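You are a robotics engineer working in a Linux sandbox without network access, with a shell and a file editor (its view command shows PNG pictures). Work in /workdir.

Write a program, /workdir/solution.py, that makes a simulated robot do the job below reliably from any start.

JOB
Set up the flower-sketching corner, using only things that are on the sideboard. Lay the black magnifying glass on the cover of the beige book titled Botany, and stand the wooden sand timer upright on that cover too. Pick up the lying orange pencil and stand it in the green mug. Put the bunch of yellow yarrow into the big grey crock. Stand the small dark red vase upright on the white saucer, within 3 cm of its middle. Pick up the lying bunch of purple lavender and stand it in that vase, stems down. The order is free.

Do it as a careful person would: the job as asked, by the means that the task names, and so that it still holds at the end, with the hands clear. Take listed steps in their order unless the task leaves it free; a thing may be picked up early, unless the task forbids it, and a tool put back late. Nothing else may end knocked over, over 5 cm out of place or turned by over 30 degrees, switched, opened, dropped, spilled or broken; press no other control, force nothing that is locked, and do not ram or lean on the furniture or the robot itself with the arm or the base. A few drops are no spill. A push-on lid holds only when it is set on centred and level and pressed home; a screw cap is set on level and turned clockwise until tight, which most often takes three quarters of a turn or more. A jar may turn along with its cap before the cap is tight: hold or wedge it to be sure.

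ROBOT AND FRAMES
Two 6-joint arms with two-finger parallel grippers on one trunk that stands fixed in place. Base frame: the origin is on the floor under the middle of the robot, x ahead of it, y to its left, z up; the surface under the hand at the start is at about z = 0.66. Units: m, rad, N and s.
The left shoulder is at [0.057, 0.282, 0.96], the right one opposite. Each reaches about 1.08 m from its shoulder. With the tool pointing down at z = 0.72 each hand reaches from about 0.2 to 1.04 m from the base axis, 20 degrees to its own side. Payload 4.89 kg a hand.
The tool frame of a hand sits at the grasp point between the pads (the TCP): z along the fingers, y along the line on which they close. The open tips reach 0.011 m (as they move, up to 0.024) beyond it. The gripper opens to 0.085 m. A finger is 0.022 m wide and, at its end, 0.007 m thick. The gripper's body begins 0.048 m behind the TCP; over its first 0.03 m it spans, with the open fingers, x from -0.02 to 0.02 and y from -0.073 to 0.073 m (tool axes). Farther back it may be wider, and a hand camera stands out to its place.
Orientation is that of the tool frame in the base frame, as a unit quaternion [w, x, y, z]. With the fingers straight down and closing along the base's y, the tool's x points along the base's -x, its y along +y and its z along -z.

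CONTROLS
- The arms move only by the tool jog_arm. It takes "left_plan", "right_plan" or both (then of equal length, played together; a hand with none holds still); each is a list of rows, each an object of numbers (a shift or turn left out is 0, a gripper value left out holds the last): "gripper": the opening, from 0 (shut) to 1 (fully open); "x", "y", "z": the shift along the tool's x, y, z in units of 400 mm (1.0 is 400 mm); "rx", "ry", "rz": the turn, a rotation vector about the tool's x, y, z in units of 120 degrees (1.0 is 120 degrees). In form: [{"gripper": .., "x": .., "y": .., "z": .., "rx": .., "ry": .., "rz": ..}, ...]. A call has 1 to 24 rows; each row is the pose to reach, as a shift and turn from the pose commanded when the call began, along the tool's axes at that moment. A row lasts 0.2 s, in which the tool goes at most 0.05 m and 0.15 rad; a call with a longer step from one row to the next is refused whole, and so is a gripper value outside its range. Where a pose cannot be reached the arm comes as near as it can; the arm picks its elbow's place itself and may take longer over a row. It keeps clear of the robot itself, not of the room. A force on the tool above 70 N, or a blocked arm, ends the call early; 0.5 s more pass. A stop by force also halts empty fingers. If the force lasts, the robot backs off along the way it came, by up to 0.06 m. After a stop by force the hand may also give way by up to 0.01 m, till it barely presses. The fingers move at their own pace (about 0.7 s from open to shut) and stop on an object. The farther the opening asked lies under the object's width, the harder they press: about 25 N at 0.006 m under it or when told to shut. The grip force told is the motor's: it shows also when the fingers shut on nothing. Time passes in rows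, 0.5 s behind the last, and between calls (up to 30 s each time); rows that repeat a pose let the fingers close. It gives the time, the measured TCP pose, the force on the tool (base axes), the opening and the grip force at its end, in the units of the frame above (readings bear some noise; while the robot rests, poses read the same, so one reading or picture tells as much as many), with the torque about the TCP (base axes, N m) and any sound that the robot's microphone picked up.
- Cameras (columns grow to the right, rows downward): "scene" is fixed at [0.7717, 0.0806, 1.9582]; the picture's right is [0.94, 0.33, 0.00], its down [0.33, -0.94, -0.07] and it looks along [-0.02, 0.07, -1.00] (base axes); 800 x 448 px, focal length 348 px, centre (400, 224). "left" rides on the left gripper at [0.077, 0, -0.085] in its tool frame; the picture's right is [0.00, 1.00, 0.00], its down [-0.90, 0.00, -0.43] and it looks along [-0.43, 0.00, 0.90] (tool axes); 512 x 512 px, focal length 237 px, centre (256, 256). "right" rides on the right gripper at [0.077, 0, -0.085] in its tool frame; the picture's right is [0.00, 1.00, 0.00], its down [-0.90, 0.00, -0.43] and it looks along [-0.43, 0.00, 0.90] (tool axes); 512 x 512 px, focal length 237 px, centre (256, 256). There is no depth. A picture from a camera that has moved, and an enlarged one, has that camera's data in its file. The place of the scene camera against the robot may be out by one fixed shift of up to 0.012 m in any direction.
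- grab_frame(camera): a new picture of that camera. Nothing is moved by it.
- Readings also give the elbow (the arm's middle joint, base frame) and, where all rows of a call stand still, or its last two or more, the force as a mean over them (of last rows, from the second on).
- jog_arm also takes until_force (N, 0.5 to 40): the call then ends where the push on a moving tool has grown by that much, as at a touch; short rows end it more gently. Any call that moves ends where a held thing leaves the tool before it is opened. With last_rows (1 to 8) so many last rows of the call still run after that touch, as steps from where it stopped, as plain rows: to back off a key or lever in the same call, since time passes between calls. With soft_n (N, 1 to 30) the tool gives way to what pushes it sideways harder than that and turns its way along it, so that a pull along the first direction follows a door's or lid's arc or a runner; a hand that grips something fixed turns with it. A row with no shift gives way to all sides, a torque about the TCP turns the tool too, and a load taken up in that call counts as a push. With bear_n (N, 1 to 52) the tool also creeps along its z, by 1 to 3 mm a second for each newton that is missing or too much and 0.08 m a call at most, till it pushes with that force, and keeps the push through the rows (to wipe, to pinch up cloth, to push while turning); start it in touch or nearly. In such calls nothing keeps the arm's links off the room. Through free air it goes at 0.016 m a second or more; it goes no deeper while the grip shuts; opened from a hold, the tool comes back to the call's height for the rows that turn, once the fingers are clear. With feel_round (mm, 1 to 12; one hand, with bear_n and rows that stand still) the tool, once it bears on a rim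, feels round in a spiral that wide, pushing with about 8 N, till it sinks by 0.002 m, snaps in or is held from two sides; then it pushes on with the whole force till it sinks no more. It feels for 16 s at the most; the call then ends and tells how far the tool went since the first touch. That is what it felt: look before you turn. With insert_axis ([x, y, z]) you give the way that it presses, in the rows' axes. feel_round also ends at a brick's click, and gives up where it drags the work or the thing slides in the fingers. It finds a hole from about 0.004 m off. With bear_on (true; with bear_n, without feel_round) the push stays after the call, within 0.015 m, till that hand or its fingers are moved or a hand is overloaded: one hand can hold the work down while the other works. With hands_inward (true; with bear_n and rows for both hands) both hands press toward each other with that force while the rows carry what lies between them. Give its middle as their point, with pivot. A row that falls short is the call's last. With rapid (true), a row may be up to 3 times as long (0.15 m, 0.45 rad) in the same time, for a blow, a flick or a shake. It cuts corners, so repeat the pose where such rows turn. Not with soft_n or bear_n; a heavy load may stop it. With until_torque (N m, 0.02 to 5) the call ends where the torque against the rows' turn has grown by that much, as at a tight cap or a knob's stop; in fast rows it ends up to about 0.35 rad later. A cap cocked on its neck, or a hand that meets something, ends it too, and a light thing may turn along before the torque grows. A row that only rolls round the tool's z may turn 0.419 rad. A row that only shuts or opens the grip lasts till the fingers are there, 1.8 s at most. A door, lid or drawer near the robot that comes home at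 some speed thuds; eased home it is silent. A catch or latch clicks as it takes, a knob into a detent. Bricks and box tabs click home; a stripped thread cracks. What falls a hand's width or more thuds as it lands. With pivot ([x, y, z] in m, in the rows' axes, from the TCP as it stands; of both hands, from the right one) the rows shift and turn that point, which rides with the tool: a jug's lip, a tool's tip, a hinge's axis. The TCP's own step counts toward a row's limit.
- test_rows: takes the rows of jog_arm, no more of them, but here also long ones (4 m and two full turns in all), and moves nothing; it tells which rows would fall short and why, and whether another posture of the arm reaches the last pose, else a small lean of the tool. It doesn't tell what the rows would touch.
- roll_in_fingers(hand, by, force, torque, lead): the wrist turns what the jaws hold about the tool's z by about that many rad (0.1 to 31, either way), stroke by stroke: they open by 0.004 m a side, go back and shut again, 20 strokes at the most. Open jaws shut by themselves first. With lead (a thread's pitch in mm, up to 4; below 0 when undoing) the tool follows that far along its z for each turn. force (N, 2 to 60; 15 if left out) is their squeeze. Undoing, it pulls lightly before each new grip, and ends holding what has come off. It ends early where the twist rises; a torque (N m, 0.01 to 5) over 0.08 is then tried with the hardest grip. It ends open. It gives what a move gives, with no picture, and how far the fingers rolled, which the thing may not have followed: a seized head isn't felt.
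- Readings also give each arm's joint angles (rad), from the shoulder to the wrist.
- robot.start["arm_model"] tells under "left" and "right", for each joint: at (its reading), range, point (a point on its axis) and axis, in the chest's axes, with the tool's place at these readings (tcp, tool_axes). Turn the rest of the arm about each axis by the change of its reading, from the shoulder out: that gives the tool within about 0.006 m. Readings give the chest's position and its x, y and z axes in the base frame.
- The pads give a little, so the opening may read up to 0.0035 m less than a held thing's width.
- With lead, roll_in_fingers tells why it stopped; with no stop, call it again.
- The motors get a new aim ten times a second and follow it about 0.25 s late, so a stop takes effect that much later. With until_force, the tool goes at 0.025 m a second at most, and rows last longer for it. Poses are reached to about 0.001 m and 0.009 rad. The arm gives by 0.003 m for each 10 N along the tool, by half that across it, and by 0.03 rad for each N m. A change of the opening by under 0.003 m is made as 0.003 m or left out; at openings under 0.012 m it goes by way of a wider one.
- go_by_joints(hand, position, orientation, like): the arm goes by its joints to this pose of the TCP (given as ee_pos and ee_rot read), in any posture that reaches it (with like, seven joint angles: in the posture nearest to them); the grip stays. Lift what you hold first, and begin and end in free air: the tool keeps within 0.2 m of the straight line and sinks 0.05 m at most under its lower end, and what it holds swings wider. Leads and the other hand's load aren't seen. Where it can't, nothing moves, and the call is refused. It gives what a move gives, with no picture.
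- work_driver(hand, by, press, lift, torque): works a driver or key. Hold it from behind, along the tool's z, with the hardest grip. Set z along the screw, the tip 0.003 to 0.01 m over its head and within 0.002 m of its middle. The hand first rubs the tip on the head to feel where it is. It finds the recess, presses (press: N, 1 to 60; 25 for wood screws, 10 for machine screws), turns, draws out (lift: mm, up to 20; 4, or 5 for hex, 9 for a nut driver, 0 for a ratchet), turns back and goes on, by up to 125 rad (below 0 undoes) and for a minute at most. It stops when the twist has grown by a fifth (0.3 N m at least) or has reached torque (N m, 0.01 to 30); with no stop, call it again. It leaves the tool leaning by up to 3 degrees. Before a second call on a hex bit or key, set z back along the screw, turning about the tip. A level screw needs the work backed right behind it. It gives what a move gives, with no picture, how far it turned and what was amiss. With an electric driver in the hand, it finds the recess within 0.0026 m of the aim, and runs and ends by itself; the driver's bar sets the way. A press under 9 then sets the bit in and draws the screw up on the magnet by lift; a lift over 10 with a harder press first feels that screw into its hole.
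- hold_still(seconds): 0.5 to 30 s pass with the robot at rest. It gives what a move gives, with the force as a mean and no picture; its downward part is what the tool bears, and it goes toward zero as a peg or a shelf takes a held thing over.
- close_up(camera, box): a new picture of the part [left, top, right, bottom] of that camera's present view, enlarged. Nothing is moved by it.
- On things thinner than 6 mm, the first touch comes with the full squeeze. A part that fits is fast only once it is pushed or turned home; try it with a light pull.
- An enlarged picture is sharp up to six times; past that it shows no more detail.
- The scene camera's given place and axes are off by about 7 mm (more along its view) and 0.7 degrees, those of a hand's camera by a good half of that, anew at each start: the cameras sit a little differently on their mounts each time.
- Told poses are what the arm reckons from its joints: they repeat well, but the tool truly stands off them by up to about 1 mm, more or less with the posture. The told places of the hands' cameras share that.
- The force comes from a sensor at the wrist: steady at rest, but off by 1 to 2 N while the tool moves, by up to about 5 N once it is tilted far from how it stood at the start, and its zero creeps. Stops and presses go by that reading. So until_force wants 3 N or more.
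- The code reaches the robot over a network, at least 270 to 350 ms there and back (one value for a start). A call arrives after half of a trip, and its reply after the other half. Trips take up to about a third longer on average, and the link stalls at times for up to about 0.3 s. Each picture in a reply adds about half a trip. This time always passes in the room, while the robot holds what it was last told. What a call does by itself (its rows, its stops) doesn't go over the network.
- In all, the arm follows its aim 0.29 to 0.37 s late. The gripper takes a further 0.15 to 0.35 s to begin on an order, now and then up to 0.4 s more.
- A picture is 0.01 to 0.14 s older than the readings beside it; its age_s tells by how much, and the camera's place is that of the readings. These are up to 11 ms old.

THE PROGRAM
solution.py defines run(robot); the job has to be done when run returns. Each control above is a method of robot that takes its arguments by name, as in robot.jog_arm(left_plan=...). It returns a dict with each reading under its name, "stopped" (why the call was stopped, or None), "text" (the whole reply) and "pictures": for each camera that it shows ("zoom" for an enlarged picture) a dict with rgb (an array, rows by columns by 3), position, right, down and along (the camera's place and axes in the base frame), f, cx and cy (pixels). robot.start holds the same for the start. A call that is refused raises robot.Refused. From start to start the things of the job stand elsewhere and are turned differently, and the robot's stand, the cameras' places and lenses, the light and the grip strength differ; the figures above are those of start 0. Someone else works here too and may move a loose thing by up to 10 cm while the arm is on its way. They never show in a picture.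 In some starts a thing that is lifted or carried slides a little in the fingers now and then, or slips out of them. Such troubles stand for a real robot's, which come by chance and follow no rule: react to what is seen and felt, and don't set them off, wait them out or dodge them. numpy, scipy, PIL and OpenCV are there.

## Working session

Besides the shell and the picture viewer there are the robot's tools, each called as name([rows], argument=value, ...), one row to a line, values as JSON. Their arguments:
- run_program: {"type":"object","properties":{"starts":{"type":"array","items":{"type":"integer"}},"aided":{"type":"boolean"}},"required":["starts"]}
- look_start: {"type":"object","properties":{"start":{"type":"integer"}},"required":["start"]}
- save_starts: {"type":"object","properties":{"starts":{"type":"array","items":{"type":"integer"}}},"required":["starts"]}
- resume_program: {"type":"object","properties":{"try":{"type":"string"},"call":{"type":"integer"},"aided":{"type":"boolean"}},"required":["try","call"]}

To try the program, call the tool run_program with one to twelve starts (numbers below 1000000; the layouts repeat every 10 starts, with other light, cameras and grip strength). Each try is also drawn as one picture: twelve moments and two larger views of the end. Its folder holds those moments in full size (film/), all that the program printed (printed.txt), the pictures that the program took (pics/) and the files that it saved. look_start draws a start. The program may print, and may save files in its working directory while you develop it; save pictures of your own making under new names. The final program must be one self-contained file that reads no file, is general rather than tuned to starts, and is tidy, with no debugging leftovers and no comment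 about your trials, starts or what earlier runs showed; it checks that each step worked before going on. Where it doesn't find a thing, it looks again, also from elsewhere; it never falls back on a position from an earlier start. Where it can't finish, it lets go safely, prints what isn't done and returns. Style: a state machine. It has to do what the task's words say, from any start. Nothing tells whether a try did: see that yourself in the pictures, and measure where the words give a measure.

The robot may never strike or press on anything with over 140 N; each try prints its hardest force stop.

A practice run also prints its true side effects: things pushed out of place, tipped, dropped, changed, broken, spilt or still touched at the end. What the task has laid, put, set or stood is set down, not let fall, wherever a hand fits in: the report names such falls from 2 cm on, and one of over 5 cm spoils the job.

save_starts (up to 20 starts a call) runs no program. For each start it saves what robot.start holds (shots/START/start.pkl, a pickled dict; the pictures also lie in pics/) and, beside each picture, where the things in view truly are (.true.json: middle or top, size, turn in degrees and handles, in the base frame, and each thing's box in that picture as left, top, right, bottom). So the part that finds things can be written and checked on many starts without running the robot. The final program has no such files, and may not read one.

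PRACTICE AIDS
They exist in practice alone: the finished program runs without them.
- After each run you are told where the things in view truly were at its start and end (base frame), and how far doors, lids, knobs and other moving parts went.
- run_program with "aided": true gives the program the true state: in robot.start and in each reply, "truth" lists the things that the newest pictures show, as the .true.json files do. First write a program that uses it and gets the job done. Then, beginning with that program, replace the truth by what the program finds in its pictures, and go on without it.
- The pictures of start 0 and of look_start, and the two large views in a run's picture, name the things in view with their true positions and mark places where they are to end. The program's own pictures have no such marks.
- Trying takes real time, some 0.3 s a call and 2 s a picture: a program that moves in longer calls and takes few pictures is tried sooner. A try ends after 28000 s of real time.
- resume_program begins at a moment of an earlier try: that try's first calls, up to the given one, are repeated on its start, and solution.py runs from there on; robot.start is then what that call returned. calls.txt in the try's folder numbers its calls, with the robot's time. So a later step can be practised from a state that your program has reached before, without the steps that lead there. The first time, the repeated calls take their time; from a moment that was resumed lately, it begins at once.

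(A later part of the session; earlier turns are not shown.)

```bash
cd /workdir; cat src/50_rig.py src/60_grasp.py
```

```text
# ---------------------------------------------------------------- the robot

class Rig:
    """The robot's controls in terms of poses in the base frame."""

    def __init__(self, robot):
        self.robot, self.reading = robot, robot.start
        self.aim = {arm: self.pose(arm) for arm in ARMS}
        self.camera_error = {}

    def pose(self, arm):
        rotation = Rotation.from_quat(np.roll(self.reading[arm + "_ee_rot"], -1))
        return Pose(np.array(self.reading[arm + "_ee_pos"], float), rotation.as_matrix())

    def joints(self, arm):
        return np.delete(np.array(self.reading[arm + "_joint angles"], float), 2)

    def opening(self, arm):
        return float(self.reading[arm + "_opening"])

    def squeeze(self, arm):
        return float(self.reading[arm + "_grasp_force"])

    def force(self, arm):
        return np.array(self.reading[arm + "_ft_force"], float)

    def _jog(self, arm, rows, **options):
        self.reading = self.robot.jog_arm(**{arm + "_plan": rows}, **options)
        if self.reading["stopped"]:
            self.aim[arm] = self.pose(arm)
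        return self.reading["stopped"]

    def follow(self, arm, poses, **options):
        """Goes through the poses, one row each. Returns why it stopped early, or None."""
        for first in range(0, len(poses), 24):
            steps = [self.aim[arm].inverse() @ pose for pose in poses[first:first + 24]]
            rows = [np.append(s.p / 0.4, Rotation.from_matrix(s.R).as_rotvec() / np.radians(120)) for s in steps]
            stopped = self._jog(arm, [dict(zip(("x", "y", "z", "rx", "ry", "rz"), row.tolist())) for row in rows], **options)
            if stopped:
                return stopped
            self.aim[arm] = poses[first + len(steps) - 1]
            if np.linalg.norm(self.aim[arm].p - self.pose(arm).p) > 0.02:
                self.aim[arm] = self.pose(arm)
                return "the arm fell short"
        return None

    def move(self, arm, pose, pace=0.025, **options):
        return self.follow(arm, self.aim[arm].line_to(pose, pace, 3 * pace), **options)

    def travel(self, arm, corners, pace):
        """Follows a route in joint space; pace is the longest step of a row."""
        for a, b in zip(corners, corners[1:]):
            if a[4] * b[4] < 0:
                stopped = self._change_posture(arm, b)
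            else:
                stopped = self.follow(arm, paced(self.aim[arm], tool_poses(arm, joint_line(a, b, 0.004)), pace))
            if stopped or np.abs(self.joints(arm) - b).max() > 0.15:
                return stopped or "the arm took another posture"
        return None

    def _change_posture(self, arm, q):
        pose = tool_poses(arm, q)[0]
        try:
            self.reading = self.robot.go_by_joints(
                hand=arm, position=pose.p.tolist(), like=np.insert(q, 2, 0.0).tolist(),
                orientation=np.roll(Rotation.from_matrix(pose.R).as_quat(), 1).tolist())
        except self.robot.Refused as refusal:
            return str(refusal)
        self.aim[arm] = self.pose(arm) if self.reading["stopped"] else pose
        return self.reading["stopped"]

    def set_opening(self, arm, width):
        return self._jog(arm, [{"gripper": float(np.clip(width / FULL_OPENING, 0, 1))}])

    def rest(self, seconds=0.5):
        self.reading = self.robot.hold_still(seconds=seconds)

    def balls(self, arm):
        return arm_balls(arm, self.joints(arm), self.opening(arm))

    def view_of(self, camera, picture):
        view = View.of(camera, picture).corrected(self.camera_error.get(camera, np.zeros(6)))
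        for arm in ARMS:
            centres, radii = self.balls(arm)
            ahead = (centres - view.pose.p) @ view.pose.R[:, 2] > 0.015
            view.hide(centres[ahead], radii[ahead] + (0.0 if arm == camera else 0.006))
        if camera in ARMS:
            view.hide(self.pose(camera).apply([(0, y, -0.068) for y in (-0.02, 0, 0.02)]), np.full(3, 0.03))
        beam = [(x, y, 0.77) for x in np.arange(-0.11, 0.13, 0.047) for y in np.arange(-0.53, 0.54, 0.053)]
        view.hide(np.array(beam), np.full(len(beam), 0.045))
        return view

    def look(self, camera):
        return self.view_of(camera, self.robot.grab_frame(camera=camera)["pictures"][camera])

    def look_closely(self, view, points):
        """An enlarged picture of the part of a present view that holds the points."""
        pixels = view.pixels(points)
        low, high = pixels.min(axis=0), pixels.max(axis=0)
        half = np.clip(((high - low) / view.size).max(), 1 / 6, 1) * view.size / 2
        middle = np.clip((low + high) / 2, half, view.size - half)
        box = np.round(np.concatenate([middle - half, middle + half])).astype(int).tolist()
        return self.view_of(view.camera, self.robot.close_up(camera=view.camera, box=box)["pictures"]["zoom"])


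def paced(start, poses, pace):
    """Picks rows from closely spaced poses, so that the tool speeds up and slows down gently."""
    steps = [a.inverse() @ b for a, b in zip([start] + poses, poses)]
    way = np.cumsum([max(np.linalg.norm(s.p), Rotation.from_matrix(s.R).magnitude() / 3) for s in steps]) / pace
    count = int(way[-1]) + 2
    speeds = np.minimum(1, 0.5 * np.minimum(np.arange(1, count + 1), np.arange(count, 0, -1)))
    rows = np.searchsorted(way, np.cumsum(speeds) / speeds.sum() * way[-1] - 1e-9)
    return [poses[k] for k in np.minimum(rows, len(poses) - 1)]


# ---------------------------------------------------------------- grasps and set-downs

@dataclass(frozen=True)
class Grip:
    """How the fingers take a thing: their opening beforehand, its width between the pads, and the tips' height."""
    opening: float
    width: float
    tip_height: float = None
    gentle: bool = False


GRIP = {"magnifier": Grip(0.035, 0.007, 0.0008), "timer": Grip(0.06, 0.0335), "vase": Grip(0.062, 0.0355),
        "pencil": Grip(0.026, 0.008, -0.0004), "lavender": Grip(0.064, 0.0462, -0.0004, gentle=True),
        "stems": Grip(0.074, 0.053, -0.0004, gentle=True), "heads": Grip(0.08, 0.036, gentle=True)}
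LYING_GRASP = {"magnifier": (0.05, [0, 10, -10, 20, -20], 4), "pencil": (0.125, [0, 10, 20], 4),
               "lavender": (0.175, [0, 10, 20, 30], 1), "stems": (0.13, [10, 0, 20], 1)}
HOVER, LIFT, RETREAT = 0.11, 0.07, 0.07
HEADS = np.array([0.2, 0.0, 0.018])
PENCIL_REVERSED = Pose(LENGTH["pencil"] * X_AXIS, turn(np.pi * UP))
YAWS = np.radians(np.arange(0, 360, 15))


def tip_depth(R, opening):
    """How far the lowest edge of the finger tips lies below the TCP."""
    return -R[2, 2] * finger_reach(opening) + 0.011 * abs(R[2, 0])


def lying_grasp(hold, at, lean, camera_side):
    """The tool leans toward the thing's upper end; the pads' edge on that side crosses the thing at `at`."""
    grip = GRIP[hold]
    R = axes(-np.cos(lean) * UP - np.sin(lean) * X_AXIS, camera_side * X_AXIS)
    height = grip.tip_height + tip_depth(R, grip.width)
    rise = height - (0.01 if hold == "lavender" else 0.004)
    return Pose(np.array([at - 0.011 / np.cos(lean) + rise * np.tan(lean), 0, height]), R)


def grasps(hold):
    """Tool poses in the thing's frame, each with a cost."""
    if hold in ("timer", "vase"):
        height = {"timer": TIMER_HEIGHT - 0.006, "vase": VASE_HEIGHT - 0.004}[hold]
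        return [(1.5 * abs(lean), Pose(height * UP, turn(yaw * UP) @ turn(lean * Y_AXIS) @ axes(-UP, X_AXIS)))
                for lean in np.radians([0, 20, -20, 40, -40]) for yaw in YAWS]
    if hold == "heads":
        return [(abs(lean), Pose(HEADS, turn(lean * UP) @ axes(-X_AXIS, side * Y_AXIS)))
                for lean in np.radians([0, 14, -14, 27, -27, 36, -36]) for side in (1, -1)]
    at, leans, weight = LYING_GRASP[hold]
    return [(weight * abs(lean) + (hold == "lavender" and side > 0), lying_grasp(hold, at, lean, side))
            for lean in np.radians(leans) for side in (1, -1)]


def stood(name, foot, yaw, lean):
    """The pose of a lying thing that is stood with its lower end at foot, leaning away from the hand."""
    R = turn(yaw * UP) @ turn((lean - np.pi / 2) * Y_AXIS)
    return Pose(foot - AXIS_HEIGHT[name] * R[:, 2], R)


def set_downs(name, hold, arm, scene, grasp):
    """Tool poses at which the thing is in its place, or is offered to the other hand, each with a cost."""
    holder = scene.things[HOLDER[name]]
    if hold == "stems":
        poses = [(1 + SIDE[arm] * np.sin(yaw), stood(name, np.array([x, y, scene.board.z + 0.12]), yaw, 0.0))
                 for x in (0.42, 0.5) for y in (0.0, -0.08, 0.08) for yaw in YAWS]
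    elif HOLDER[name] == "book":
        middle = np.array([(LENS_TO_END - LENS_RADIUS) / 2 if name == "magnifier" else 0, 0, 0])
        spots = [(20 * abs(x), holder.apply([x, y, 0])) for x in (0, -0.02, 0.02) for y in (-0.047, 0.047)]
        poses = [(cost, Pose(spot, turn(yaw * UP)) @ Pose(-middle, np.eye(3))) for cost, spot in spots for yaw in YAWS]
    elif name == "vase":
        poses = [(0.0, Pose(holder.p + SAUCER_FLOOR * UP, turn(yaw * UP))) for yaw in YAWS]
    elif name == "pencil":
        poses = [(abs(lean - 0.3), stood(name, holder.p + MUG_FLOOR * UP - 0.04 * lean * heading(yaw), yaw, lean))
                 for lean in (0.3, 0.15, 0.0) for yaw in YAWS]
    elif name == "lavender":
        poses = [(100 * height, stood(name, holder.p + (VASE_FLOOR + height) * UP, yaw, 0.0))
                 for height in (0.0,) for yaw in YAWS]
    else:
        poses = [(abs(lean), stood(name, holder.p + CROCK_FLOOR * UP - 0.19 * np.sin(lean) * heading(yaw), yaw, lean))
                 for yaw in YAWS for lean in (0.0, 0.15, -0.15)]
    return [(cost, pose @ grasp) for cost, pose in poses]


def load_of(name, grasp):
    """Balls in the tool frame that cover the held thing."""
    return np.column_stack([grasp.inverse().apply(BODY[name][:, :3]), BODY[name][:, 3]])


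def entries(name, hold, arm, scene, pose, grasp):
    """Tool poses clear of the holder from which a straight move leads to the set-down, the best first."""
    if hold == "stems":
        return [pose]
    rim = {"yarrow": CROCK_HEIGHT, "lavender": VASE_HEIGHT, "pencil": MUG_HEIGHT}.get(name, 0.02)
    foot = (pose @ grasp.inverse()).p
    rise = scene.things[HOLDER[name]].p[2] + rim + 0.03 - foot[2]
    toward_arm = np.cross(UP, unit(at_height(shoulder(arm) - foot, 0)))
    leans = [turn(angle * toward_arm) for angle in ((0.0, 0.2, 0.4) if name == "yarrow" else (0.0,))]
    return [Pose(foot + rise * UP + lean @ (pose.p - foot), lean @ pose.R) for lean in leans]


def strain(q, room):
    """A cost for postures that are tight, stretched or near a joint's limit."""
    limits = np.minimum(q - JOINT_LOW, JOINT_HIGH - q).min(axis=-1)
    return (2 * ramp(room, 0.03, 0.0) + ramp(limits, 0.35, 0.0) + ramp(np.abs(q[..., 4]), 0.6, 0.2)
            + ramp(q[..., 2], 0.9, 0.25))


@dataclass
class SetDown:
    cost: float
    pose: Pose
    above: Pose
    q_above: np.ndarray
    retreat: Pose


@dataclass
class Transfer:
    """A way to take one thing to its place; the grasp is given in the thing's frame."""
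    name: str
    hold: str
    arm: str
    cost: float
    thing: Pose
    grasp: Pose
    q_hover: np.ndarray
    q_lifted: np.ndarray
    set_down: SetDown


class Planner:
    """Chooses among grasps and set-downs, with the idle arm taken to stand in the given postures."""

    def __init__(self, scene, idle):
        self.scene, self.idle = scene, idle

    def space(self, arm, opening, without=(), load=None):
        return Space(self.scene.board, self.scene.tubes(without), arm, self.idle[other(arm)], opening, load)

    def transfers(self, name, hold, present, count=3):
        """The best few transfers, cheapest first; present gives each arm's posture."""
        thing, grip = self.scene.things[name], GRIP[hold]
        frames = [thing, thing @ PENCIL_REVERSED] if name == "pencil" else [thing]
        options = [(cost, frame, grasp) for frame in frames for cost, grasp in grasps(hold)]
        poses = [frame @ grasp for _, frame, grasp in options]
        ranked = []
        for arm in present:
            for flip in (1, -1):
                q = joints_for(arm, poses, flip)
                room = self.space(arm, grip.opening, [name]).room(q, touching=True)
                cost = strain(q, room) + 0.12 * np.abs(q - present[arm]).sum(axis=1) + (flip * present[arm][4] < 0)
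                ranked += [(options[k][0] + cost[k], arm, flip, k) for k in np.flatnonzero(room > 0.002)]
        found, tried = [], {}
        for cost, arm, flip, k in sorted(ranked):
            tried[arm, flip] = tried.get((arm, flip), 0) + 1
            if len(found) >= count and cost > sorted(t.cost for t in found)[count - 1] or tried[arm, flip] > 12:
                continue
            transfer = self._complete(name, hold, arm, flip, cost, *options[k][1:])
            found += [transfer] if transfer else []
        return sorted(found, key=lambda transfer: transfer.cost)[:count]

    def _complete(self, name, hold, arm, flip, cost, thing, grasp):
        pose, grip = thing @ grasp, GRIP[hold]
        q_in, room_in = self.space(arm, grip.opening, [name]).track(pose.line_to(pose.backed(HOVER), 0.02), flip, True)
        q_up, room_up = self.space(arm, grip.width, [name]).track(pose.line_to(pose.shifted(LIFT * UP), 0.02), flip, True)
        if min(room_in, room_up) < 0.002:
            return None
        set_downs_found = self.set_downs(name, hold, arm, grasp, q_up[-1], 1)
        if not set_downs_found:
            return None
        return Transfer(name, hold, arm, cost + set_downs_found[0].cost, thing, grasp, q_in[-1], q_up[-1], set_downs_found[0])

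    def set_downs(self, name, hold, arm, grasp, start, count):
        """The best few set-downs for a held thing, in the wrist posture of start."""
        flip, grip, options = np.sign(start[4]), GRIP[hold], set_downs(name, hold, arm, self.scene, grasp)
        load = load_of(name, grasp)
        opened = self.space(arm, min(grip.width + 0.016, FULL_OPENING), [name] + ["book"] * (HOLDER[name] == "book"))
        loaded = self.space(arm, grip.width, [name] + [HOLDER[name]] * (name != "yarrow"), load)
        q = joints_for(arm, [pose for _, pose in options], flip)
        rough = np.array([cost for cost, _ in options]) + 0.2 * np.abs(q - start).sum(axis=1)
        usable = np.flatnonzero(~np.isnan(rough))
        if not len(usable):
            return []
        chain = arm_chain(arm, q[usable])
        room = np.minimum(opened.hand_room(chain["p"], chain["R"], True)[0], loaded.hand_room(chain["p"], chain["R"], True)[0])
        cost = (rough[usable] + strain(q[usable], room))[room > 0.002]
        found = []
        for cost, k in sorted(zip(cost, usable[room > 0.002]))[:25]:
            pose = options[k][1]
            retreat = pose.backed(RETREAT)
            if opened.track(pose.line_to(retreat, 0.02), flip, True)[1] < 0.002:
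                continue
            for above in entries(name, hold, arm, self.scene, pose, grasp):
                q_up, room_up = loaded.track(pose.line_to(above, 0.02), flip, True)
                if room_up > 0.002 and q_up[-1, 2] > 0.45 and (hold != "stems" or self.takeovers(name, arm, q_up[-1], grasp)):
                    found.append(SetDown(cost, pose, above, q_up[-1], retreat))
                    break
            if len(found) == count:
                break
        return found

    def takeovers(self, name, giver, q, grasp):
        """Transfers by which the other hand takes the yarrow from the giver in that posture."""
        things = {**self.scene.things, name: tool_poses(giver, q)[0] @ grasp.inverse()}
        planner = Planner(replace(self.scene, things=things), {**self.idle, giver: q})
        return planner.transfers(name, "heads", {other(giver): self.idle[other(giver)]}, 1)


def parking_posture(space, arm, eye):
    """A raised and folded posture that has room and hides little of the top from a camera at eye."""
    q = np.array([[swing, lean, bend, lean + bend, np.pi / 2, roll] for swing in (-0.6, -0.9, -1.2, -1.5)
                  for lean, bend in ((-0.55, 2.0), (-0.5, 1.6), (-0.4, 1.3)) for roll in (0.0, -1.0, 1.0)])
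    top = board_grid(space.board, 0.04).points(space.board.z + 0.05).reshape(-1, 3)
    hidden = np.array([blocked(eye, top, *arm_balls(arm, row)).mean() for row in q])
    return q[np.argmin(hidden + 5 * ramp(space.room(q), 0.07, 0.0) + 0.01 * np.abs(q - [-0.9, -0.5, 1.6, 1.1, 1.6, 0]).sum(axis=1))]


SIGHT = unit([-0.15, 0.0, 1.0])         # the tool direction in which the fingers leave the camera a wide view


def viewpoints(target, distance, tilts):
    """Tool poses from which the hand's camera sees the target from that far, with the tool tilted by these angles."""
    leans = [turn(tilt * heading(a)) for tilt in tilts for a in (YAWS[::2] if tilt else [0.0])]
    turns = [lean @ axes(-UP, heading(yaw)) for lean in leans for yaw in YAWS[::2]]
    return [Pose(target - R @ (distance * SIGHT + CAMERA_MOUNT.p), R) for R in turns]
```

```bash
cd /workdir; cat src/70_job.py
```

```text
# ---------------------------------------------------------------- the job

class State(Enum):
    SURVEY, CHOOSE, APPROACH, GRASP, CARRY, HAND_OVER, ALIGN, SET_DOWN, CHECK, RECOVER, REVIEW, DONE = range(12)


class Job:
    """The state machine. Each state's method returns the next state or raises Setback."""

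    ATTEMPTS = 4

    def __init__(self, robot):
        self.rig, self.rng = Rig(robot), np.random.default_rng(0)
        self.scene, self.parking = None, {}
        self.pending, self.attempts = list(HOLDER), dict.fromkeys(HOLDER, 0)
        self.transfer, self.held = None, {}

    def run(self):
        state = State.SURVEY
        while state is not State.DONE:
            try:
                state = getattr(self, state.name.lower())()
            except Setback as setback:
                print(f"{state.name.lower()}: {setback}")
                if "left the tool" in str(setback):
                    self.held.pop(self.transfer.arm, None)
                state = State.DONE if state in (State.SURVEY, State.RECOVER) else State.RECOVER
        for name in self.pending:
            print("Not done:", WORDS[name])

    # -------- moving about

    def planner(self):
        return Planner(self.scene, {arm: self.rig.joints(arm) for arm in ARMS})

    def go(self, arm, q):
        """Moves the arm, with what it holds, to a posture."""
        name, load, upright = None, None, None
        if arm in self.held:
            name, grasp = self.held[arm].name, self.held[arm].grasp
            load = load_of(name, grasp)
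            upright = grasp.R[2] if name not in LENGTH else None
        start = self.rig.joints(arm)
        if np.abs(start - q).max() < 0.01:
            return
        corners = self.planner().space(arm, self.rig.opening(arm), [name], load).route(start, q, self.rng, upright)
        if corners is None:
            raise Setback(f"no free way for the {arm} arm")
        self.must(self.rig.travel(arm, corners, 0.028 if name else 0.042))

    @staticmethod
    def must(stopped):
        if stopped:
            raise Setback(stopped)

    def park(self, arm):
        self.go(arm, self.parking[arm])

    def aim_camera(self, arm, poses, costs=0.0):
        """Takes the hand to the best of these poses."""
        start, space = self.rig.joints(arm), self.planner().space(arm, self.rig.opening(arm))
        q = np.vstack([joints_for(arm, poses, flip) for flip in (1, -1)])
        rough = np.tile(costs + np.zeros(len(poses)), 2) + 0.15 * np.abs(q - start).sum(axis=1) + 1.5 * (q[:, 4] * start[4] < 0)
        best = np.argsort(rough)[:min(300, np.count_nonzero(~np.isnan(rough)))]
        room = space.room(q[best])
        for k in sorted(np.flatnonzero(room > 0.025), key=lambda k: rough[best[k]] + strain(q[best[k]], room[k] / 2))[:3]:
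            corners = space.route(start, q[best[k]], self.rng)
            if corners:
                self.must(self.rig.travel(arm, corners, 0.042))
                return True
        return False

    def watch(self, arm, targets, known_from):
        """A close picture of the targets by this arm's camera, from across the known lines of sight."""
        middle = np.mean(targets, axis=0)
        poses = [pose for distance in (0.3, 0.42, 0.55) for pose in viewpoints(middle, distance, [0.5, 0.8, 1.05])]
        eyes = np.array([(pose @ CAMERA_MOUNT).p for pose in poses])
        sights = unit(eyes - middle)
        costs = 3 * np.linalg.norm(eyes - middle, axis=1) + 3 * np.abs(sights[:, 2] - 0.55)
        for eye in known_from:
            costs += 4 * (sights @ unit(eye - middle)) ** 2 + 2 * (unit(sights[:, :2]) @ unit((eye - middle)[:2])) ** 2
        centres, radii = self.rig.balls(other(arm))
        if gap(middle, self.scene.things["crock"].p) > 0.1:
            centres = np.vstack([centres, self.scene.things["crock"].p + np.outer([0.08, 0.14, 0.2], UP)])
            radii = np.append(radii, [0.105] * 3)
        for target in targets:
            costs += 4 * blocked(eyes, target + 0.02 * unit(eyes - target), centres, radii + 0.008)
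        if not self.aim_camera(arm, poses, costs):
            return []
        around = [target + 0.05 * side for target in targets for side in np.vstack([np.eye(3), -np.eye(3)])]
        return [self.rig.look_closely(self.rig.look(arm), around)]

    # -------- the states

    def survey(self):
        rig = self.rig
        views = [rig.view_of(camera, rig.robot.start["pictures"][camera]) for camera in ("scene", *ARMS)]
        board = find_board(views, SURFACE_HEIGHT)
        spots = [board.point(u, v) for u in np.arange(board.ends[0] - 0.15, board.ends[1], 0.12) for v in (-0.1, -0.25, -0.38)]
        spots = [spot for spot in spots if min(gap(spot, shoulder(arm)) for arm in ARMS) > 0.36]
        self.scene = Scene(board, clutter=[(*spot[:2], -1, 0.1, board.z + 0.25) for spot in spots])
        for arm in ARMS:
            self.parking[arm] = parking_posture(self.planner().space(arm, FULL_OPENING), arm, views[0].pose.p)
        for arm in ARMS:
            self.park(other(arm))
            middle = board.local(np.array([0.45, 0.22 * SIDE[arm]]))[0]
            for shift, yaw in ((0.12, 1.3), (0.0, -1.3), (-0.12, 0.3)):
                poses = viewpoints(board.point(middle + shift * SIDE[arm], -0.26), 0.42, [0.0, 0.25])
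                costs = np.array([2 * (1 + pose.R[2, 2]) * 10 + 2 * (1 + pose.R[:, 0] @ heading(yaw)) for pose in poses])
                if self.aim_camera(arm, poses, costs):
                    views.append(rig.look(arm))
        self.park(ARMS[1])
        views += self.overview()
        self.adopt(views)
        return State.CHOOSE

    def overview(self):
        """The scene camera's pictures of the whole top."""
        whole, board = self.rig.look("scene"), self.scene.board
        edges = np.linspace(board.ends[0] - 0.1, board.ends[1], 5)
        return [whole] + [self.rig.look_closely(whole, [board.point(u, v) for u in pair for v in (0, -board.depth)])
                          for pair in zip(edges, edges[1:])]

    def choose(self):
        present = {arm: self.rig.joints(arm) for arm in ARMS}
        for name in self.pending:
            if self.attempts[name] < self.ATTEMPTS and HOLDER[name] not in self.pending:
                if name == "yarrow":
                    giver = max(ARMS, key=lambda arm: gap(shoulder(arm), self.scene.things["crock"].p))
                    transfers = Planner(self.scene, self.parking).transfers(name, "stems", {giver: present[giver]})
                else:
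                    transfers = Planner(self.scene, self.parking).transfers(name, name, present)
                if transfers:
                    self.transfer = transfers[0]
                    self.scene.things[name] = self.transfer.thing
                    self.attempts[name] += 1
                    return State.APPROACH
        return State.REVIEW

    def approach(self):
        name, arm = self.transfer.name, self.transfer.arm
        if not self.held:
            self.park(other(arm))
        self.must(self.rig.set_opening(arm, GRIP[self.transfer.hold].opening))
        self.go(arm, self.transfer.q_hover)
        if self.relocate(name, arm) > 0.015:
            return State.CHOOSE
        return State.GRASP

    def grasp(self):
        rig, name, arm = self.rig, self.transfer.name, self.transfer.arm
        grip = GRIP[self.transfer.hold]
        pose = self.scene.things[name] @ self.transfer.grasp
        self.must(rig.move(arm, pose.backed(0.055), 0.02))
        if self.relocate(name, arm) > 0.008:
            self.must(rig.move(arm, pose.backed(HOVER)))
            return State.CHOOSE
        pose = self.scene.things[name] @ self.transfer.grasp
        self.must(rig.move(arm, pose.backed(0.05), 0.01))
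        if grip.tip_height is None:
            self.must(rig.move(arm, pose, 0.005, until_force=5))
        else:
            pose = self.feel_for_top(arm, pose, grip)
        self.close_on(arm, grip)
        self.transfer.grasp = self.scene.things[name].inverse() @ pose
        giver = self.held.pop(other(arm), None)
        self.held[arm] = self.transfer
        if giver:
            self.must(rig.set_opening(giver.arm, GRIP[giver.hold].opening))
            self.must(rig.move(giver.arm, giver.set_down.retreat, 0.015))
            self.check_hold()
        self.must(rig.move(arm, pose.shifted(0.015 * UP), 0.005))
        self.must(rig.move(arm, pose.shifted(LIFT * UP), 0.014))
        self.check_hold()
        return State.CARRY

    def feel_for_top(self, arm, pose, grip):
        """Lowers the open fingers till they touch the top, and returns the grasp pose at the height felt."""
        rig = self.rig
        spare = grip.tip_height + tip_depth(pose.R, grip.width) - tip_depth(pose.R, grip.opening)
        touch = pose.shifted(-spare * UP)
        self.must(rig.move(arm, pose.shifted(max(0.004 - spare, 0) * UP), 0.005, until_force=5))
        if not rig.move(arm, touch.shifted(-0.007 * UP), 0.001, until_force=4):
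            raise Setback("the top was not felt")
        error = rig.pose(arm).p[2] - touch.p[2]
        print("touch error", round(error, 4), rig.force(arm))
        if error > 0.004:
            raise Setback("a finger landed on something")
        pose = pose.shifted(error * UP)
        self.must(rig.move(arm, pose, 0.004))
        return pose

    def close_on(self, arm, grip):
        rig = self.rig
        if not grip.gentle:
            rig.set_opening(arm, 0.0)
        else:
            for asked in grip.width - 0.003 - 0.0031 * np.arange(5):
                if asked < 0:
                    break
                rig.set_opening(arm, asked)
                print("asked", round(asked, 4), rig.opening(arm), rig.squeeze(arm), rig.reading["stopped"])
                if rig.squeeze(arm) > 4:
                    break
        print("closed", rig.opening(arm), rig.squeeze(arm))
        if abs(rig.opening(arm) - grip.width) > (0.017 if grip.gentle else 0.004) or rig.squeeze(arm) < 3:
            raise Setback("the fingers did not close on the thing as expected")

    def check_hold(self):
        rig, grip = self.rig, GRIP[self.transfer.hold]
        arm = self.transfer.arm
        if grip.gentle and rig.squeeze(arm) < 3:
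            print("tighten", rig.opening(arm), rig.squeeze(arm))
            rig.set_opening(arm, rig.opening(arm) - 0.004)
        print("hold", rig.opening(arm), rig.squeeze(arm), rig.force(arm))
        if rig.squeeze(arm) < 1.5 or rig.opening(arm) < 0.5 * grip.width:
            del self.held[arm]
            raise Setback("the thing has left the fingers")

    def carry(self):
        transfer = self.transfer
        options = self.planner().set_downs(transfer.name, transfer.hold, transfer.arm, transfer.grasp, self.rig.joints(transfer.arm), 3)
        if not options:
            raise Setback("the holder is out of reach")
        transfer.set_down = options[0]
        self.go(transfer.arm, transfer.set_down.q_above)
        self.check_hold()
        return State.HAND_OVER if transfer.hold == "stems" else State.ALIGN

    def hand_over(self):
        name, giver = self.transfer.name, self.transfer.arm
        self.scene.things[name] = self.rig.pose(giver) @ self.transfer.grasp.inverse()
        transfers = self.planner().takeovers(name, giver, self.rig.joints(giver), self.transfer.grasp)
        if not transfers:
            raise Setback("the other hand cannot take over")
        self.transfer = transfers[0]
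        return State.APPROACH

    def align(self):
        transfer = self.transfer
        holder = HOLDER[transfer.name]
        before = self.scene.things[holder]
        if transfer.name in LENGTH:
            tool = self.rig.pose(transfer.arm)
            end = (tool @ transfer.grasp.inverse()).apply([0, 0, AXIS_HEIGHT[transfer.name]])
            self.rig.set_opening(other(transfer.arm), FULL_OPENING)
            targets = [end + 0.03 * UP, end - 0.03 * UP]
            views = self.watch(other(transfer.arm), targets, [(tool @ CAMERA_MOUNT).p])
            if views:
                views += self.watch(other(transfer.arm), targets, [views[0].pose.p])
            print("watch", [(v.pose.p - end).round(2) for v in views], "tool y", tool.R[:, 1].round(2))
        if self.relocate(holder, transfer.arm) > 0.012:
            return State.CARRY
        shift = self.scene.things[holder].p - before.p
        down = transfer.set_down
        down.pose, down.above, down.retreat = (pose.shifted(shift) for pose in (down.pose, down.above, down.retreat))
        self.must(self.rig.move(transfer.arm, down.above, 0.01))
        return State.SET_DOWN

    def set_down(self):
        rig, name, arm, down = self.rig, self.transfer.name, self.transfer.arm, self.transfer.set_down
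        stopped = rig.move(arm, down.pose.shifted(0.008 * UP), 0.004, until_force=4)
        if not stopped:
            stopped = rig.move(arm, down.pose.shifted(-(0.0 if name == 'lavender' else 0.008) * UP), 0.0012, until_force=3.5)
        early = rig.pose(arm).p[2] - down.pose.p[2]
        print("set down", round(early, 4), bool(stopped), rig.force(arm), rig.opening(arm), rig.squeeze(arm))
        self.scene.things[name] = rig.pose(arm) @ self.transfer.grasp.inverse()
        rig.set_opening(arm, min(rig.opening(arm) + 0.018, FULL_OPENING))
        del self.held[arm]
        self.must(rig.move(arm, down.retreat.shifted(early * UP), 0.012))
        return State.CHECK

    def check(self):
        name = self.transfer.name
        self.relocate(HOLDER[name], self.transfer.arm)
        self.pending.remove(name)
        return State.CHOOSE

    def recover(self):
        arm = self.transfer.arm
        if self.held:
            return State.DONE
        self.rig.set_opening(arm, max(self.rig.opening(arm), GRIP[self.transfer.hold].opening))
        self.rig.move(arm, self.rig.aim[arm].shifted(0.06 * UP), 0.015)
        self.relocate(self.transfer.name, arm)
        return State.CHOOSE

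    def review(self):
        for arm in ARMS:
            self.park(arm)
        self.overview()
        return State.DONE


def run(robot):
    Job(robot).run()
```

```bash
cd /workdir; for f in dev/mk.sh dev/truth.py dev/log.py dev/aided.py dev/dv.py dev/c1.py dev/p1.py dev/mock.py dev/exp2.py; do echo "#### $f"; cat $f; done; ls runs | tr '\n' ' '; df -h . | tail -1; du -sh runs
```

```text
#### dev/mk.sh
#!/bin/bash
cd /workdir; cat src/*.py > dev/core.py; [ -n "$1" ] && cat dev/core.py "$@" > solution.py; true
#### dev/truth.py
NAMES={'magnifying glass':'magnifier','botany book':'book','sand timer':'timer','pencil':'pencil','mug':'mug','yarrow bunch':'yarrow','stoneware crock':'crock','glazed vase':'vase','saucer':'saucer','lavender bunch':'lavender'}
def truth_poses(things):
    out={}
    for t in things:
        n=NAMES.get(t['name'])
        if n is None: continue
        yaw=np.radians(t['yaw']); R=turn(yaw*UP)
        if n=='mug':
            if 'top' in t: out[n]=Pose(at_height(t['top'],.66),R)
            elif n not in out: out[n]=Pose(at_height(t['centre'],.66)-.018*R[:,0],R)
            continue
        c=np.array(t['centre']); f=at_height(c,t['foot_top_z'][0])
        if n=='book': out[n]=Pose(at_height(c,.7),R)
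        elif n=='pencil': R=turn((yaw+np.pi/2)*UP); out[n]=Pose(at_height(c,.66)-.089*R[:,0],R)
        elif n in LENGTH: out[n]=Pose(at_height(c,.66)-LENGTH[n]/2*R[:,0],R)
        elif n=='magnifier': R=turn((yaw+MAGFLIP)*UP); out[n]=Pose(f-.029*R[:,0],R)
        else: out[n]=Pose(f,np.eye(3))
    return out
MAGFLIP=0
#### dev/log.py


# ---- development hooks
import pickle, time, builtins, traceback
np.set_printoptions(precision=4,suppress=True,linewidth=170)
_LOG=open('log.txt','w'); _DUMP=open('views.pkl','wb'); TRUTH={}; JOB=[None]; STATE=['']
def print(*a):
    t=JOB[0].rig.reading.get('time_s',0) if JOB[0] else 0
    _LOG.write(f'{t:6.1f} '+' '.join(map(str,a))+'\n'); _LOG.flush()
def _truth(r):
    if 'truth' in r:
        t=r['truth']; t=t['things'] if isinstance(t,dict) else t
        for x in t: TRUTH[x['name']+('/top' if 'top' in x else '')]=x
class Spy:
    def __init__(s,r): s._r=r; s.start=r.start; s.Refused=r.Refused; _truth(r.start)
    def __getattr__(s,n):
        f=getattr(s._r,n)
        def g(**k):
            r=f(**k); _truth(r)
            odd=[x[:x.find(';')][:110] for x in r['text'].split('\n') if x and not x.startswith(('left','right','chest','time_s'))]
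            if odd and n not in('grab_frame','close_up'): print('   ODD',n,odd)
            return r
        return g
_view_of=Rig.view_of
def view_of(s,camera,picture):
    v=_view_of(s,camera,picture); j=JOB[0]; t=j.transfer if j else None
    pickle.dump(dict(camera=camera,picture={k:(cv2.imencode('.png',np.asarray(x,np.uint8))[1] if k=='rgb' else x) for k,x in picture.items()},reading={k:x for k,x in s.reading.items() if k not in('pictures','truth','arm_model')},truth=dict(TRUTH),state=STATE[0],name=t and t.name,arm=t and t.arm,holding=j and list(j.held),hold=t and t.hold,grasp=t and (t.grasp.p,t.grasp.R),error=dict(s.camera_error)),_DUMP); _DUMP.flush()
    return v
Rig.view_of=view_of
def _wrap(n):
    f=getattr(Job,n)
    def g(s):
        STATE[0]=n; t=s.transfer; t0=time.process_time()
        try: return f(s)
        finally:
            t=s.transfer
            x=[k for k,v in NAMES.items() if t and v==t.name]; x=TRUTH.get(x[0]) if x else None
            if n in('choose','hand_over') and t: print('CHOOSE',t.hold,t.arm,'flip',np.sign(t.q_hover[4]),'cost',round(t.cost,1),'lean',round(np.degrees(np.arccos(min(1,-t.grasp.R[2,2])))),'side',np.sign(t.grasp.R[0,0]),'down',t.set_down.pose.p,f'cpu {time.process_time()-t0:.1f}')
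            else: print(' end',n,t and t.name,x and (x['centre'],x['yaw'],x['tilt']),f'cpu {time.process_time()-t0:.1f}')
    setattr(Job,n,g)
for _s in State:
    if _s is not State.DONE: _wrap(_s.name.lower())
def run(robot):
    JOB[0]=Job(Spy(robot))
    try: JOB[0].run()
    except Exception: print(traceback.format_exc()); builtins.print('CRASH'); raise
    builtins.print('pending',JOB[0].pending)
#### dev/aided.py
def adopt(s,views):
    s.scene.things=truth_poses(TRUTH.values()); s.scene.clutter=[]
    b=s.scene.board; p=TRUTH['pencil']
    if 'mug' not in s.scene.things: print('no mug'); s.pending.remove('pencil')
    o=np.array(p['centre']); ev=heading(np.radians(p['yaw'])); s.scene.board=Board(at_height(o+.41*ev,.66),ev,.49,(-.755,.755),.66)
    for u,v in ((.1,.15),(.16,.15),(.22,.15),(.28,.15),(.45,.15)): s.scene.clutter.append((*(o+u*b.along+v*ev)[:2],-1,.04,.71))
def relocate(s,name,arm):
    old=s.scene.things[name]; v=s.rig.look(arm)
    pts=old.apply(BODY[name][:,:3]) if name in BODY else old.p+np.array([[.1,0,0],[-.1,0,0],[0,.1,0],[0,-.1,0],[0,0,.1]])
    if STATE[0] in('align','check','approach'): s.rig.look_closely(s.rig.look('scene'),pts)
    new=truth_poses(TRUTH.values())[name]
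    if name=='pencil' and new.R[:,0]@old.R[:,0]<0: new=new@PENCIL_REVERSED
    if name=='yarrow' and s.held: print('in air: expected centre',old.apply([.105,0,.018]),'axis',old.R[:,0],TRUTH['yarrow bunch']); return 0
    if name=='vase' and 'vase' not in s.pending: new=Pose(at_height(new.p,old.p[2]),new.R)
    s.scene.things[name]=new; d=gap(old.p,new.p)
    if d>.003: print('MOVED',name,new.p-old.p)
    return d
Job.adopt=adopt; Job.relocate=relocate
#### dev/dv.py
import sys; sys.path.insert(0,'/workdir/dev')
from core import *
import pickle,time,json,glob
exec(open('/workdir/dev/truth.py').read())
np.set_printoptions(precision=4,suppress=True,linewidth=170)
def records(run):
    out=[]
    with open(f'/workdir/runs/{run}/views.pkl','rb') as f:
        while True:
            try: r=pickle.load(f)
            except EOFError: return out
            r['picture']['rgb']=cv2.imdecode(r['picture']['rgb'],1); out.append(r)
def view_of(r,error=None):
    class R: start=r['reading']
    rig=Rig(R); rig.camera_error=r['error'] if error is None else error
    return rig.view_of(r['camera'],r['picture'])
def montage(ims,cols,size=None,path='/workdir/dev/o.png'):
    size=size or ims[0].shape[1::-1]; ims=[np.clip(i,0,255).astype('u1') for i in ims]; ims=[np.dstack([i]*3) if i.ndim==2 else i for i in ims]
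    out=[]
    for i in ims:
        k=min(size[0]/i.shape[1],size[1]/i.shape[0]); i=cv2.resize(i,None,fx=k,fy=k,interpolation=cv2.INTER_AREA if k<1 else cv2.INTER_CUBIC)[:size[1],:size[0]]
        o=np.zeros((size[1],size[0],3),'u1'); o[:i.shape[0],:i.shape[1]]=i; out.append(o)
    out+=[out[0]*0]*(-len(out)%cols)
    cv2.imwrite(path,np.vstack([np.hstack(out[k:k+cols]) for k in range(0,len(out),cols)])[...,::-1])
#### dev/c1.py
exec(open('/workdir/dev/dv.py').read())
import core
out={}
for k in sys.argv[1:]:
    R=records(k); S=[r for r in R if r['state']=='survey']
    V=[view_of(r,{}) for r in S]
    t0=time.time(); b=find_board(V,.66); t1=time.time()
    err,z=calibrate(V,b); t2=time.time()
    print(k,len(V),f'board {t1-t0:.1f}s cal {t2-t1:.1f}s z',round(z,4),'ends',np.round(b.ends,2),'depth',b.depth)
    for c,e in err.items(): print('   ',c,(e[:3]*1000).round(1),np.degrees(e[3:]).round(2))
    out[k]=(err,z)
pickle.dump(out,open('/tmp/cal.pkl','wb'))
print(R[0]['truth']['saucer'])
#### dev/p1.py
exec(open('/workdir/dev/dv.py').read())
def scene_of(run):
    R=records(run); tr=R[13]['truth']; T=truth_poses(tr.values()); p=tr['pencil']; o=np.array(p['centre']); ev=heading(np.radians(p['yaw']))
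    sc=Scene(Board(at_height(o+.41*ev,.66),ev,.49,(-.755,.755),.66),T); b=sc.board
    for u,v in ((.1,.15),(.16,.15),(.22,.15),(.28,.15),(.45,.15)): sc.clutter.append((*(o+u*b.along+v*ev)[:2],-1,.04,.71))
    park={a:np.delete(R[13]['reading'][a+'_joint angles'],2) for a in ARMS}
    return sc,park
if __name__=='__main__':
  for k in range(20,30):
    sc,park=scene_of(f'013_start{k}'); T=sc.things; b=sc.board
    def show(ts): return [(t.arm,round(t.cost,1),round(np.degrees(np.arccos(min(1,-t.grasp.R[2,2])))),int(np.sign(t.grasp.R[0,0]))) for t in ts]
    t0=time.time()
    print(k,'yarrow',show(Planner(sc,park).transfers('yarrow','stems',{'left':park['left']})),round(time.time()-t0,1))
    T['vase']=T['saucer'].shifted(SAUCER_FLOOR*UP); del T['yarrow'],T['timer'],T['magnifier']
    L=T['lavender']; print('   lav v',b.local(L.apply([.165,0,0]))[1].round(3),'dir',round(np.degrees(azimuth(L.R[:,0])-azimuth(b.inward))),show(Planner(sc,park).transfers('lavender','lavender',park)))
#### dev/mock.py
"""Kinematic stand-in for the robot: python dev/mock.py START..."""
import sys,os,json,pickle,copy,time
os.makedirs('/tmp/mock',exist_ok=True); src=open('/workdir/solution.py').read(); os.chdir('/tmp/mock')
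exec(src)
class Refused(Exception): pass
MUG={0:(.44,.612),1:(.45,.42),5:(.70,.45)}
class Mock:
    Refused=Refused
    def __init__(s,k):
        s.start=pickle.load(open(f'/workdir/shots/{k}/start.pkl','rb'))
        s.T={t['name']+('/top' if 'top' in t else ''):t for c in ('scene','left','right') for t in json.load(open(f'/workdir/shots/{k}/pics/000_{c}.true.json'))['things']}
        s.start['truth']=list(s.T.values()); s.r={k:v for k,v in s.start.items() if k!='pictures'}; s.r['text']=''; s.n=0; s.pics=0
        s.q={a:np.delete(s.r[a+'_joint angles'],2) for a in ARMS}; s.cmd={a:tool_poses(a,s.q[a])[0] for a in ARMS}
    def out(s,stop=None):
        s.n+=1
        for a in ARMS:
            P=tool_poses(a,s.q[a])[0]; s.r[a+'_ee_pos']=P.p.tolist(); s.r[a+'_ee_rot']=np.roll(Rotation.from_matrix(P.R).as_quat(),1).tolist(); s.r[a+'_joint angles']=np.insert(s.q[a],2,0).tolist()
        s.r['stopped']=stop; s.r['time_s']+=1; r=dict(s.r); r.pop('truth',None); return r
    def jog_arm(s,**k):
        a='left' if 'left_plan' in k else 'right'; rows=k[a+'_plan']; base=last=s.cmd[a]; assert 1<=len(rows)<=24; j=JOB[0]
        for i,r in enumerate(rows):
            P=base@Pose(np.array([r.get(c,0) for c in 'xyz'])*.4,turn(np.array([r.get(c,0) for c in('rx','ry','rz')])*np.radians(120)))
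            d=last.inverse()@P
            assert np.linalg.norm(d.p)<=.05 and Rotation.from_matrix(d.R).magnitude()<=.15,('long row',d.p,Rotation.from_matrix(d.R).magnitude())
            last=P; q=joints_for(a,[P],np.sign(s.q[a][4]))[0]; s.r['time_s']+=.2
            if np.isnan(q).any(): print('   MOCK unreachable',P.p)
            else:
                if np.abs(q-s.q[a]).max()>.5: print('   MOCK jump',q-s.q[a])
                s.q[a]=q
            s.cmd[a]=P
            if 'gripper' in r:
                w=r['gripper']*.085; W=GRIP[j.transfer.hold].width if STATE[0] in('grasp','set_down') and a==j.transfer.arm else 0
                s.r[a+'_opening']=max(w,W); s.r[a+'_grasp_force']=min(25,max(0,W-w)*2500)
            if k.get('until_force'):
                if STATE[0]=='grasp' and P.p[2]-tip_depth(P.R,s.r[a+'_opening'])<.66: return s.out('touch')
                if STATE[0]=='set_down' and P.p[2]<j.transfer.set_down.pose.p[2]-.001: return s.out('touch')
        return s.out()
    def go_by_joints(s,hand,position,orientation,like): s.q[hand]=np.delete(like,2); s.cmd[hand]=tool_poses(hand,s.q[hand])[0]; print('   MOCK flip',hand); return s.out()
    def hold_still(s,seconds): return s.out()
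    def grab_frame(s,camera):
        p=dict(s.start['pictures'][camera]); s.pics+=1
        if camera!='scene': C=s.cmd[camera]@CAMERA_MOUNT; p.update(position=C.p,right=C.R[:,0],down=C.R[:,1],along=C.R[:,2])
        return dict(pictures={camera:p},text='')
    def close_up(s,camera,box): return dict(pictures={'zoom':s.grab_frame(camera)['pictures'][camera]},text='')
def relocate(s,name,arm): return 0.0
Job.relocate=relocate
for k in sys.argv[1:]:
    TRUTH.clear(); m=Mock(int(k)); print('=====',k); t0=time.time(); run(m); builtins.print(k,'calls',m.n,'pics',m.pics,'robot s',round(m.r['time_s']),'cpu',round(time.time()-t0,1))
#### dev/exp2.py
def st(rig,arm): return f'{rig.opening(arm)*1000:.1f}/{rig.squeeze(arm):.0f}'
def tr(n): t=TRUTH[n]; return t['tilt']
def relocate(s,name,arm):
    old=s.scene.things[name]; s.rig.look(arm); new=truth_poses(TRUTH.values())[name]
    s.scene.things[name]=new; return gap(old.p,new.p)
Job.relocate=relocate


def reach(s,name):
    rig=s.rig
    for k in range(3):
        s.scene.things[name]=truth_poses(TRUTH.values())[name]
        t=s.transfer=Planner(s.scene,s.parking).transfers(name,name,{a:rig.joints(a) for a in ARMS},1)[0]; arm=t.arm; s.scene.things[name]=t.thing
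        rig.set_opening(arm,GRIP[name].opening); s.park(other(arm)); s.go(arm,t.q_hover); rig.move(arm,(t.thing@t.grasp).backed(.05)); rig.look(arm)
        new=truth_poses(TRUTH.values())[name]
        if name=='pencil' and new.R[:,0]@t.thing.R[:,0]<0: new=new@PENCIL_REVERSED
        if gap(new.p,t.thing.p)<.004: break
        rig.move(arm,(t.thing@t.grasp).backed(.11))
    pose=t.thing@t.grasp
    if name=='pencil': return s.feel_for_top(arm,pose,Grip(.026,.008,.0006))
    rig.move(arm,pose,.006); return pose
def G(w): return float(w/.085)
def run(robot):
    s=JOB[0]=Job(Spy(robot)); rig=s.rig
    views=[rig.view_of(c,robot.start['pictures'][c]) for c in ('scene',*ARMS)]
    s.scene=Scene(find_board(views,.66)); s.adopt(views)
    s.parking={a:parking_posture(s.planner().space(a,.085),a,views[0].pose.p) for a in ARMS}
    pose=reach(s,'timer'); arm=s.transfer.arm
    rig.set_opening(arm,.03); W=rig.opening(arm); print('RESULT timer',st(rig,arm))
    for under in (.3,.8,1.3,1.8,2.4,3.0,4.0):
        for o in (.004,.02):
            log=[]
            for k in range(5):
                rig.set_opening(arm,W+o); t0=rig.reading['time_s']; rig.set_opening(arm,W-under/1000); log.append(st(rig,arm)+f"t{rig.reading['time_s']-t0:.1f}")
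            print('RESULT timer',under,o,*log)
    rig.set_opening(arm,.06); rig.move(arm,pose.backed(.1))
    pose=reach(s,'pencil'); arm=s.transfer.arm
    for a in (.0075,.0065,.0057,.005):
        for mode in range(4):
            log=[]
            for k in range(5):
                rig.set_opening(arm,.02); t0=rig.reading['time_s']
                if mode==0: rig.set_opening(arm,a)
                if mode==1: rig._jog(arm,[dict(gripper=G(a),x=.0004*(-1)**k)]+[dict(x=.0004*(-1)**k)]*4)
                if mode==2: rig._jog(arm,[dict(gripper=G(a+.0031*j)) for j in (3,2,1,0)])
                if mode==3: rig._jog(arm,[dict(gripper=G(a+.0005*j),x=.0004*(-1)**k*j/23) for j in range(23,-1,-1)])
                log.append(st(rig,arm)+f"t{rig.reading['time_s']-t0:.1f}"); rig.rest(1); log[-1]+='>'+f'{rig.squeeze(arm):.0f}'
            print('RESULT pencil',a,mode,*log)
    rig.set_opening(arm,.026); rig.move(arm,pose.backed(.1))
002_start2 003_start2 004_start12 004_start14 004_start16 004_start2 004_start4 004_start6 005_start12 005_start2 005_start4 006_start2 007_start2 008_start12 008_start14 008_start2 008_start4 008_start6 009_start2 010_start2 010_start3 011_start2 011_start3 011_start8 012_start4 012_start9 013_start20 013_start21 013_start22 013_start23 013_start24 013_start25 013_start26 013_start27 013_start28 013_start29 014_start22 014_start24 014_start28 015_start22 015_start23 015_start24 015_start28 016_start22 017_start22 018_start22 019_start20 019_start22 019_start24 019_start25 019_start28 020_start20 021_start20 022_start22 022_start23 022_start25 023_start20 023_start21 023_start22 023_start23 023_start28 024_start20 024_start22 025_start20 025_start21 025_start22 025_start28 /dev/vda        252G  3.4G   78G   5% /
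1.9G	runs
```

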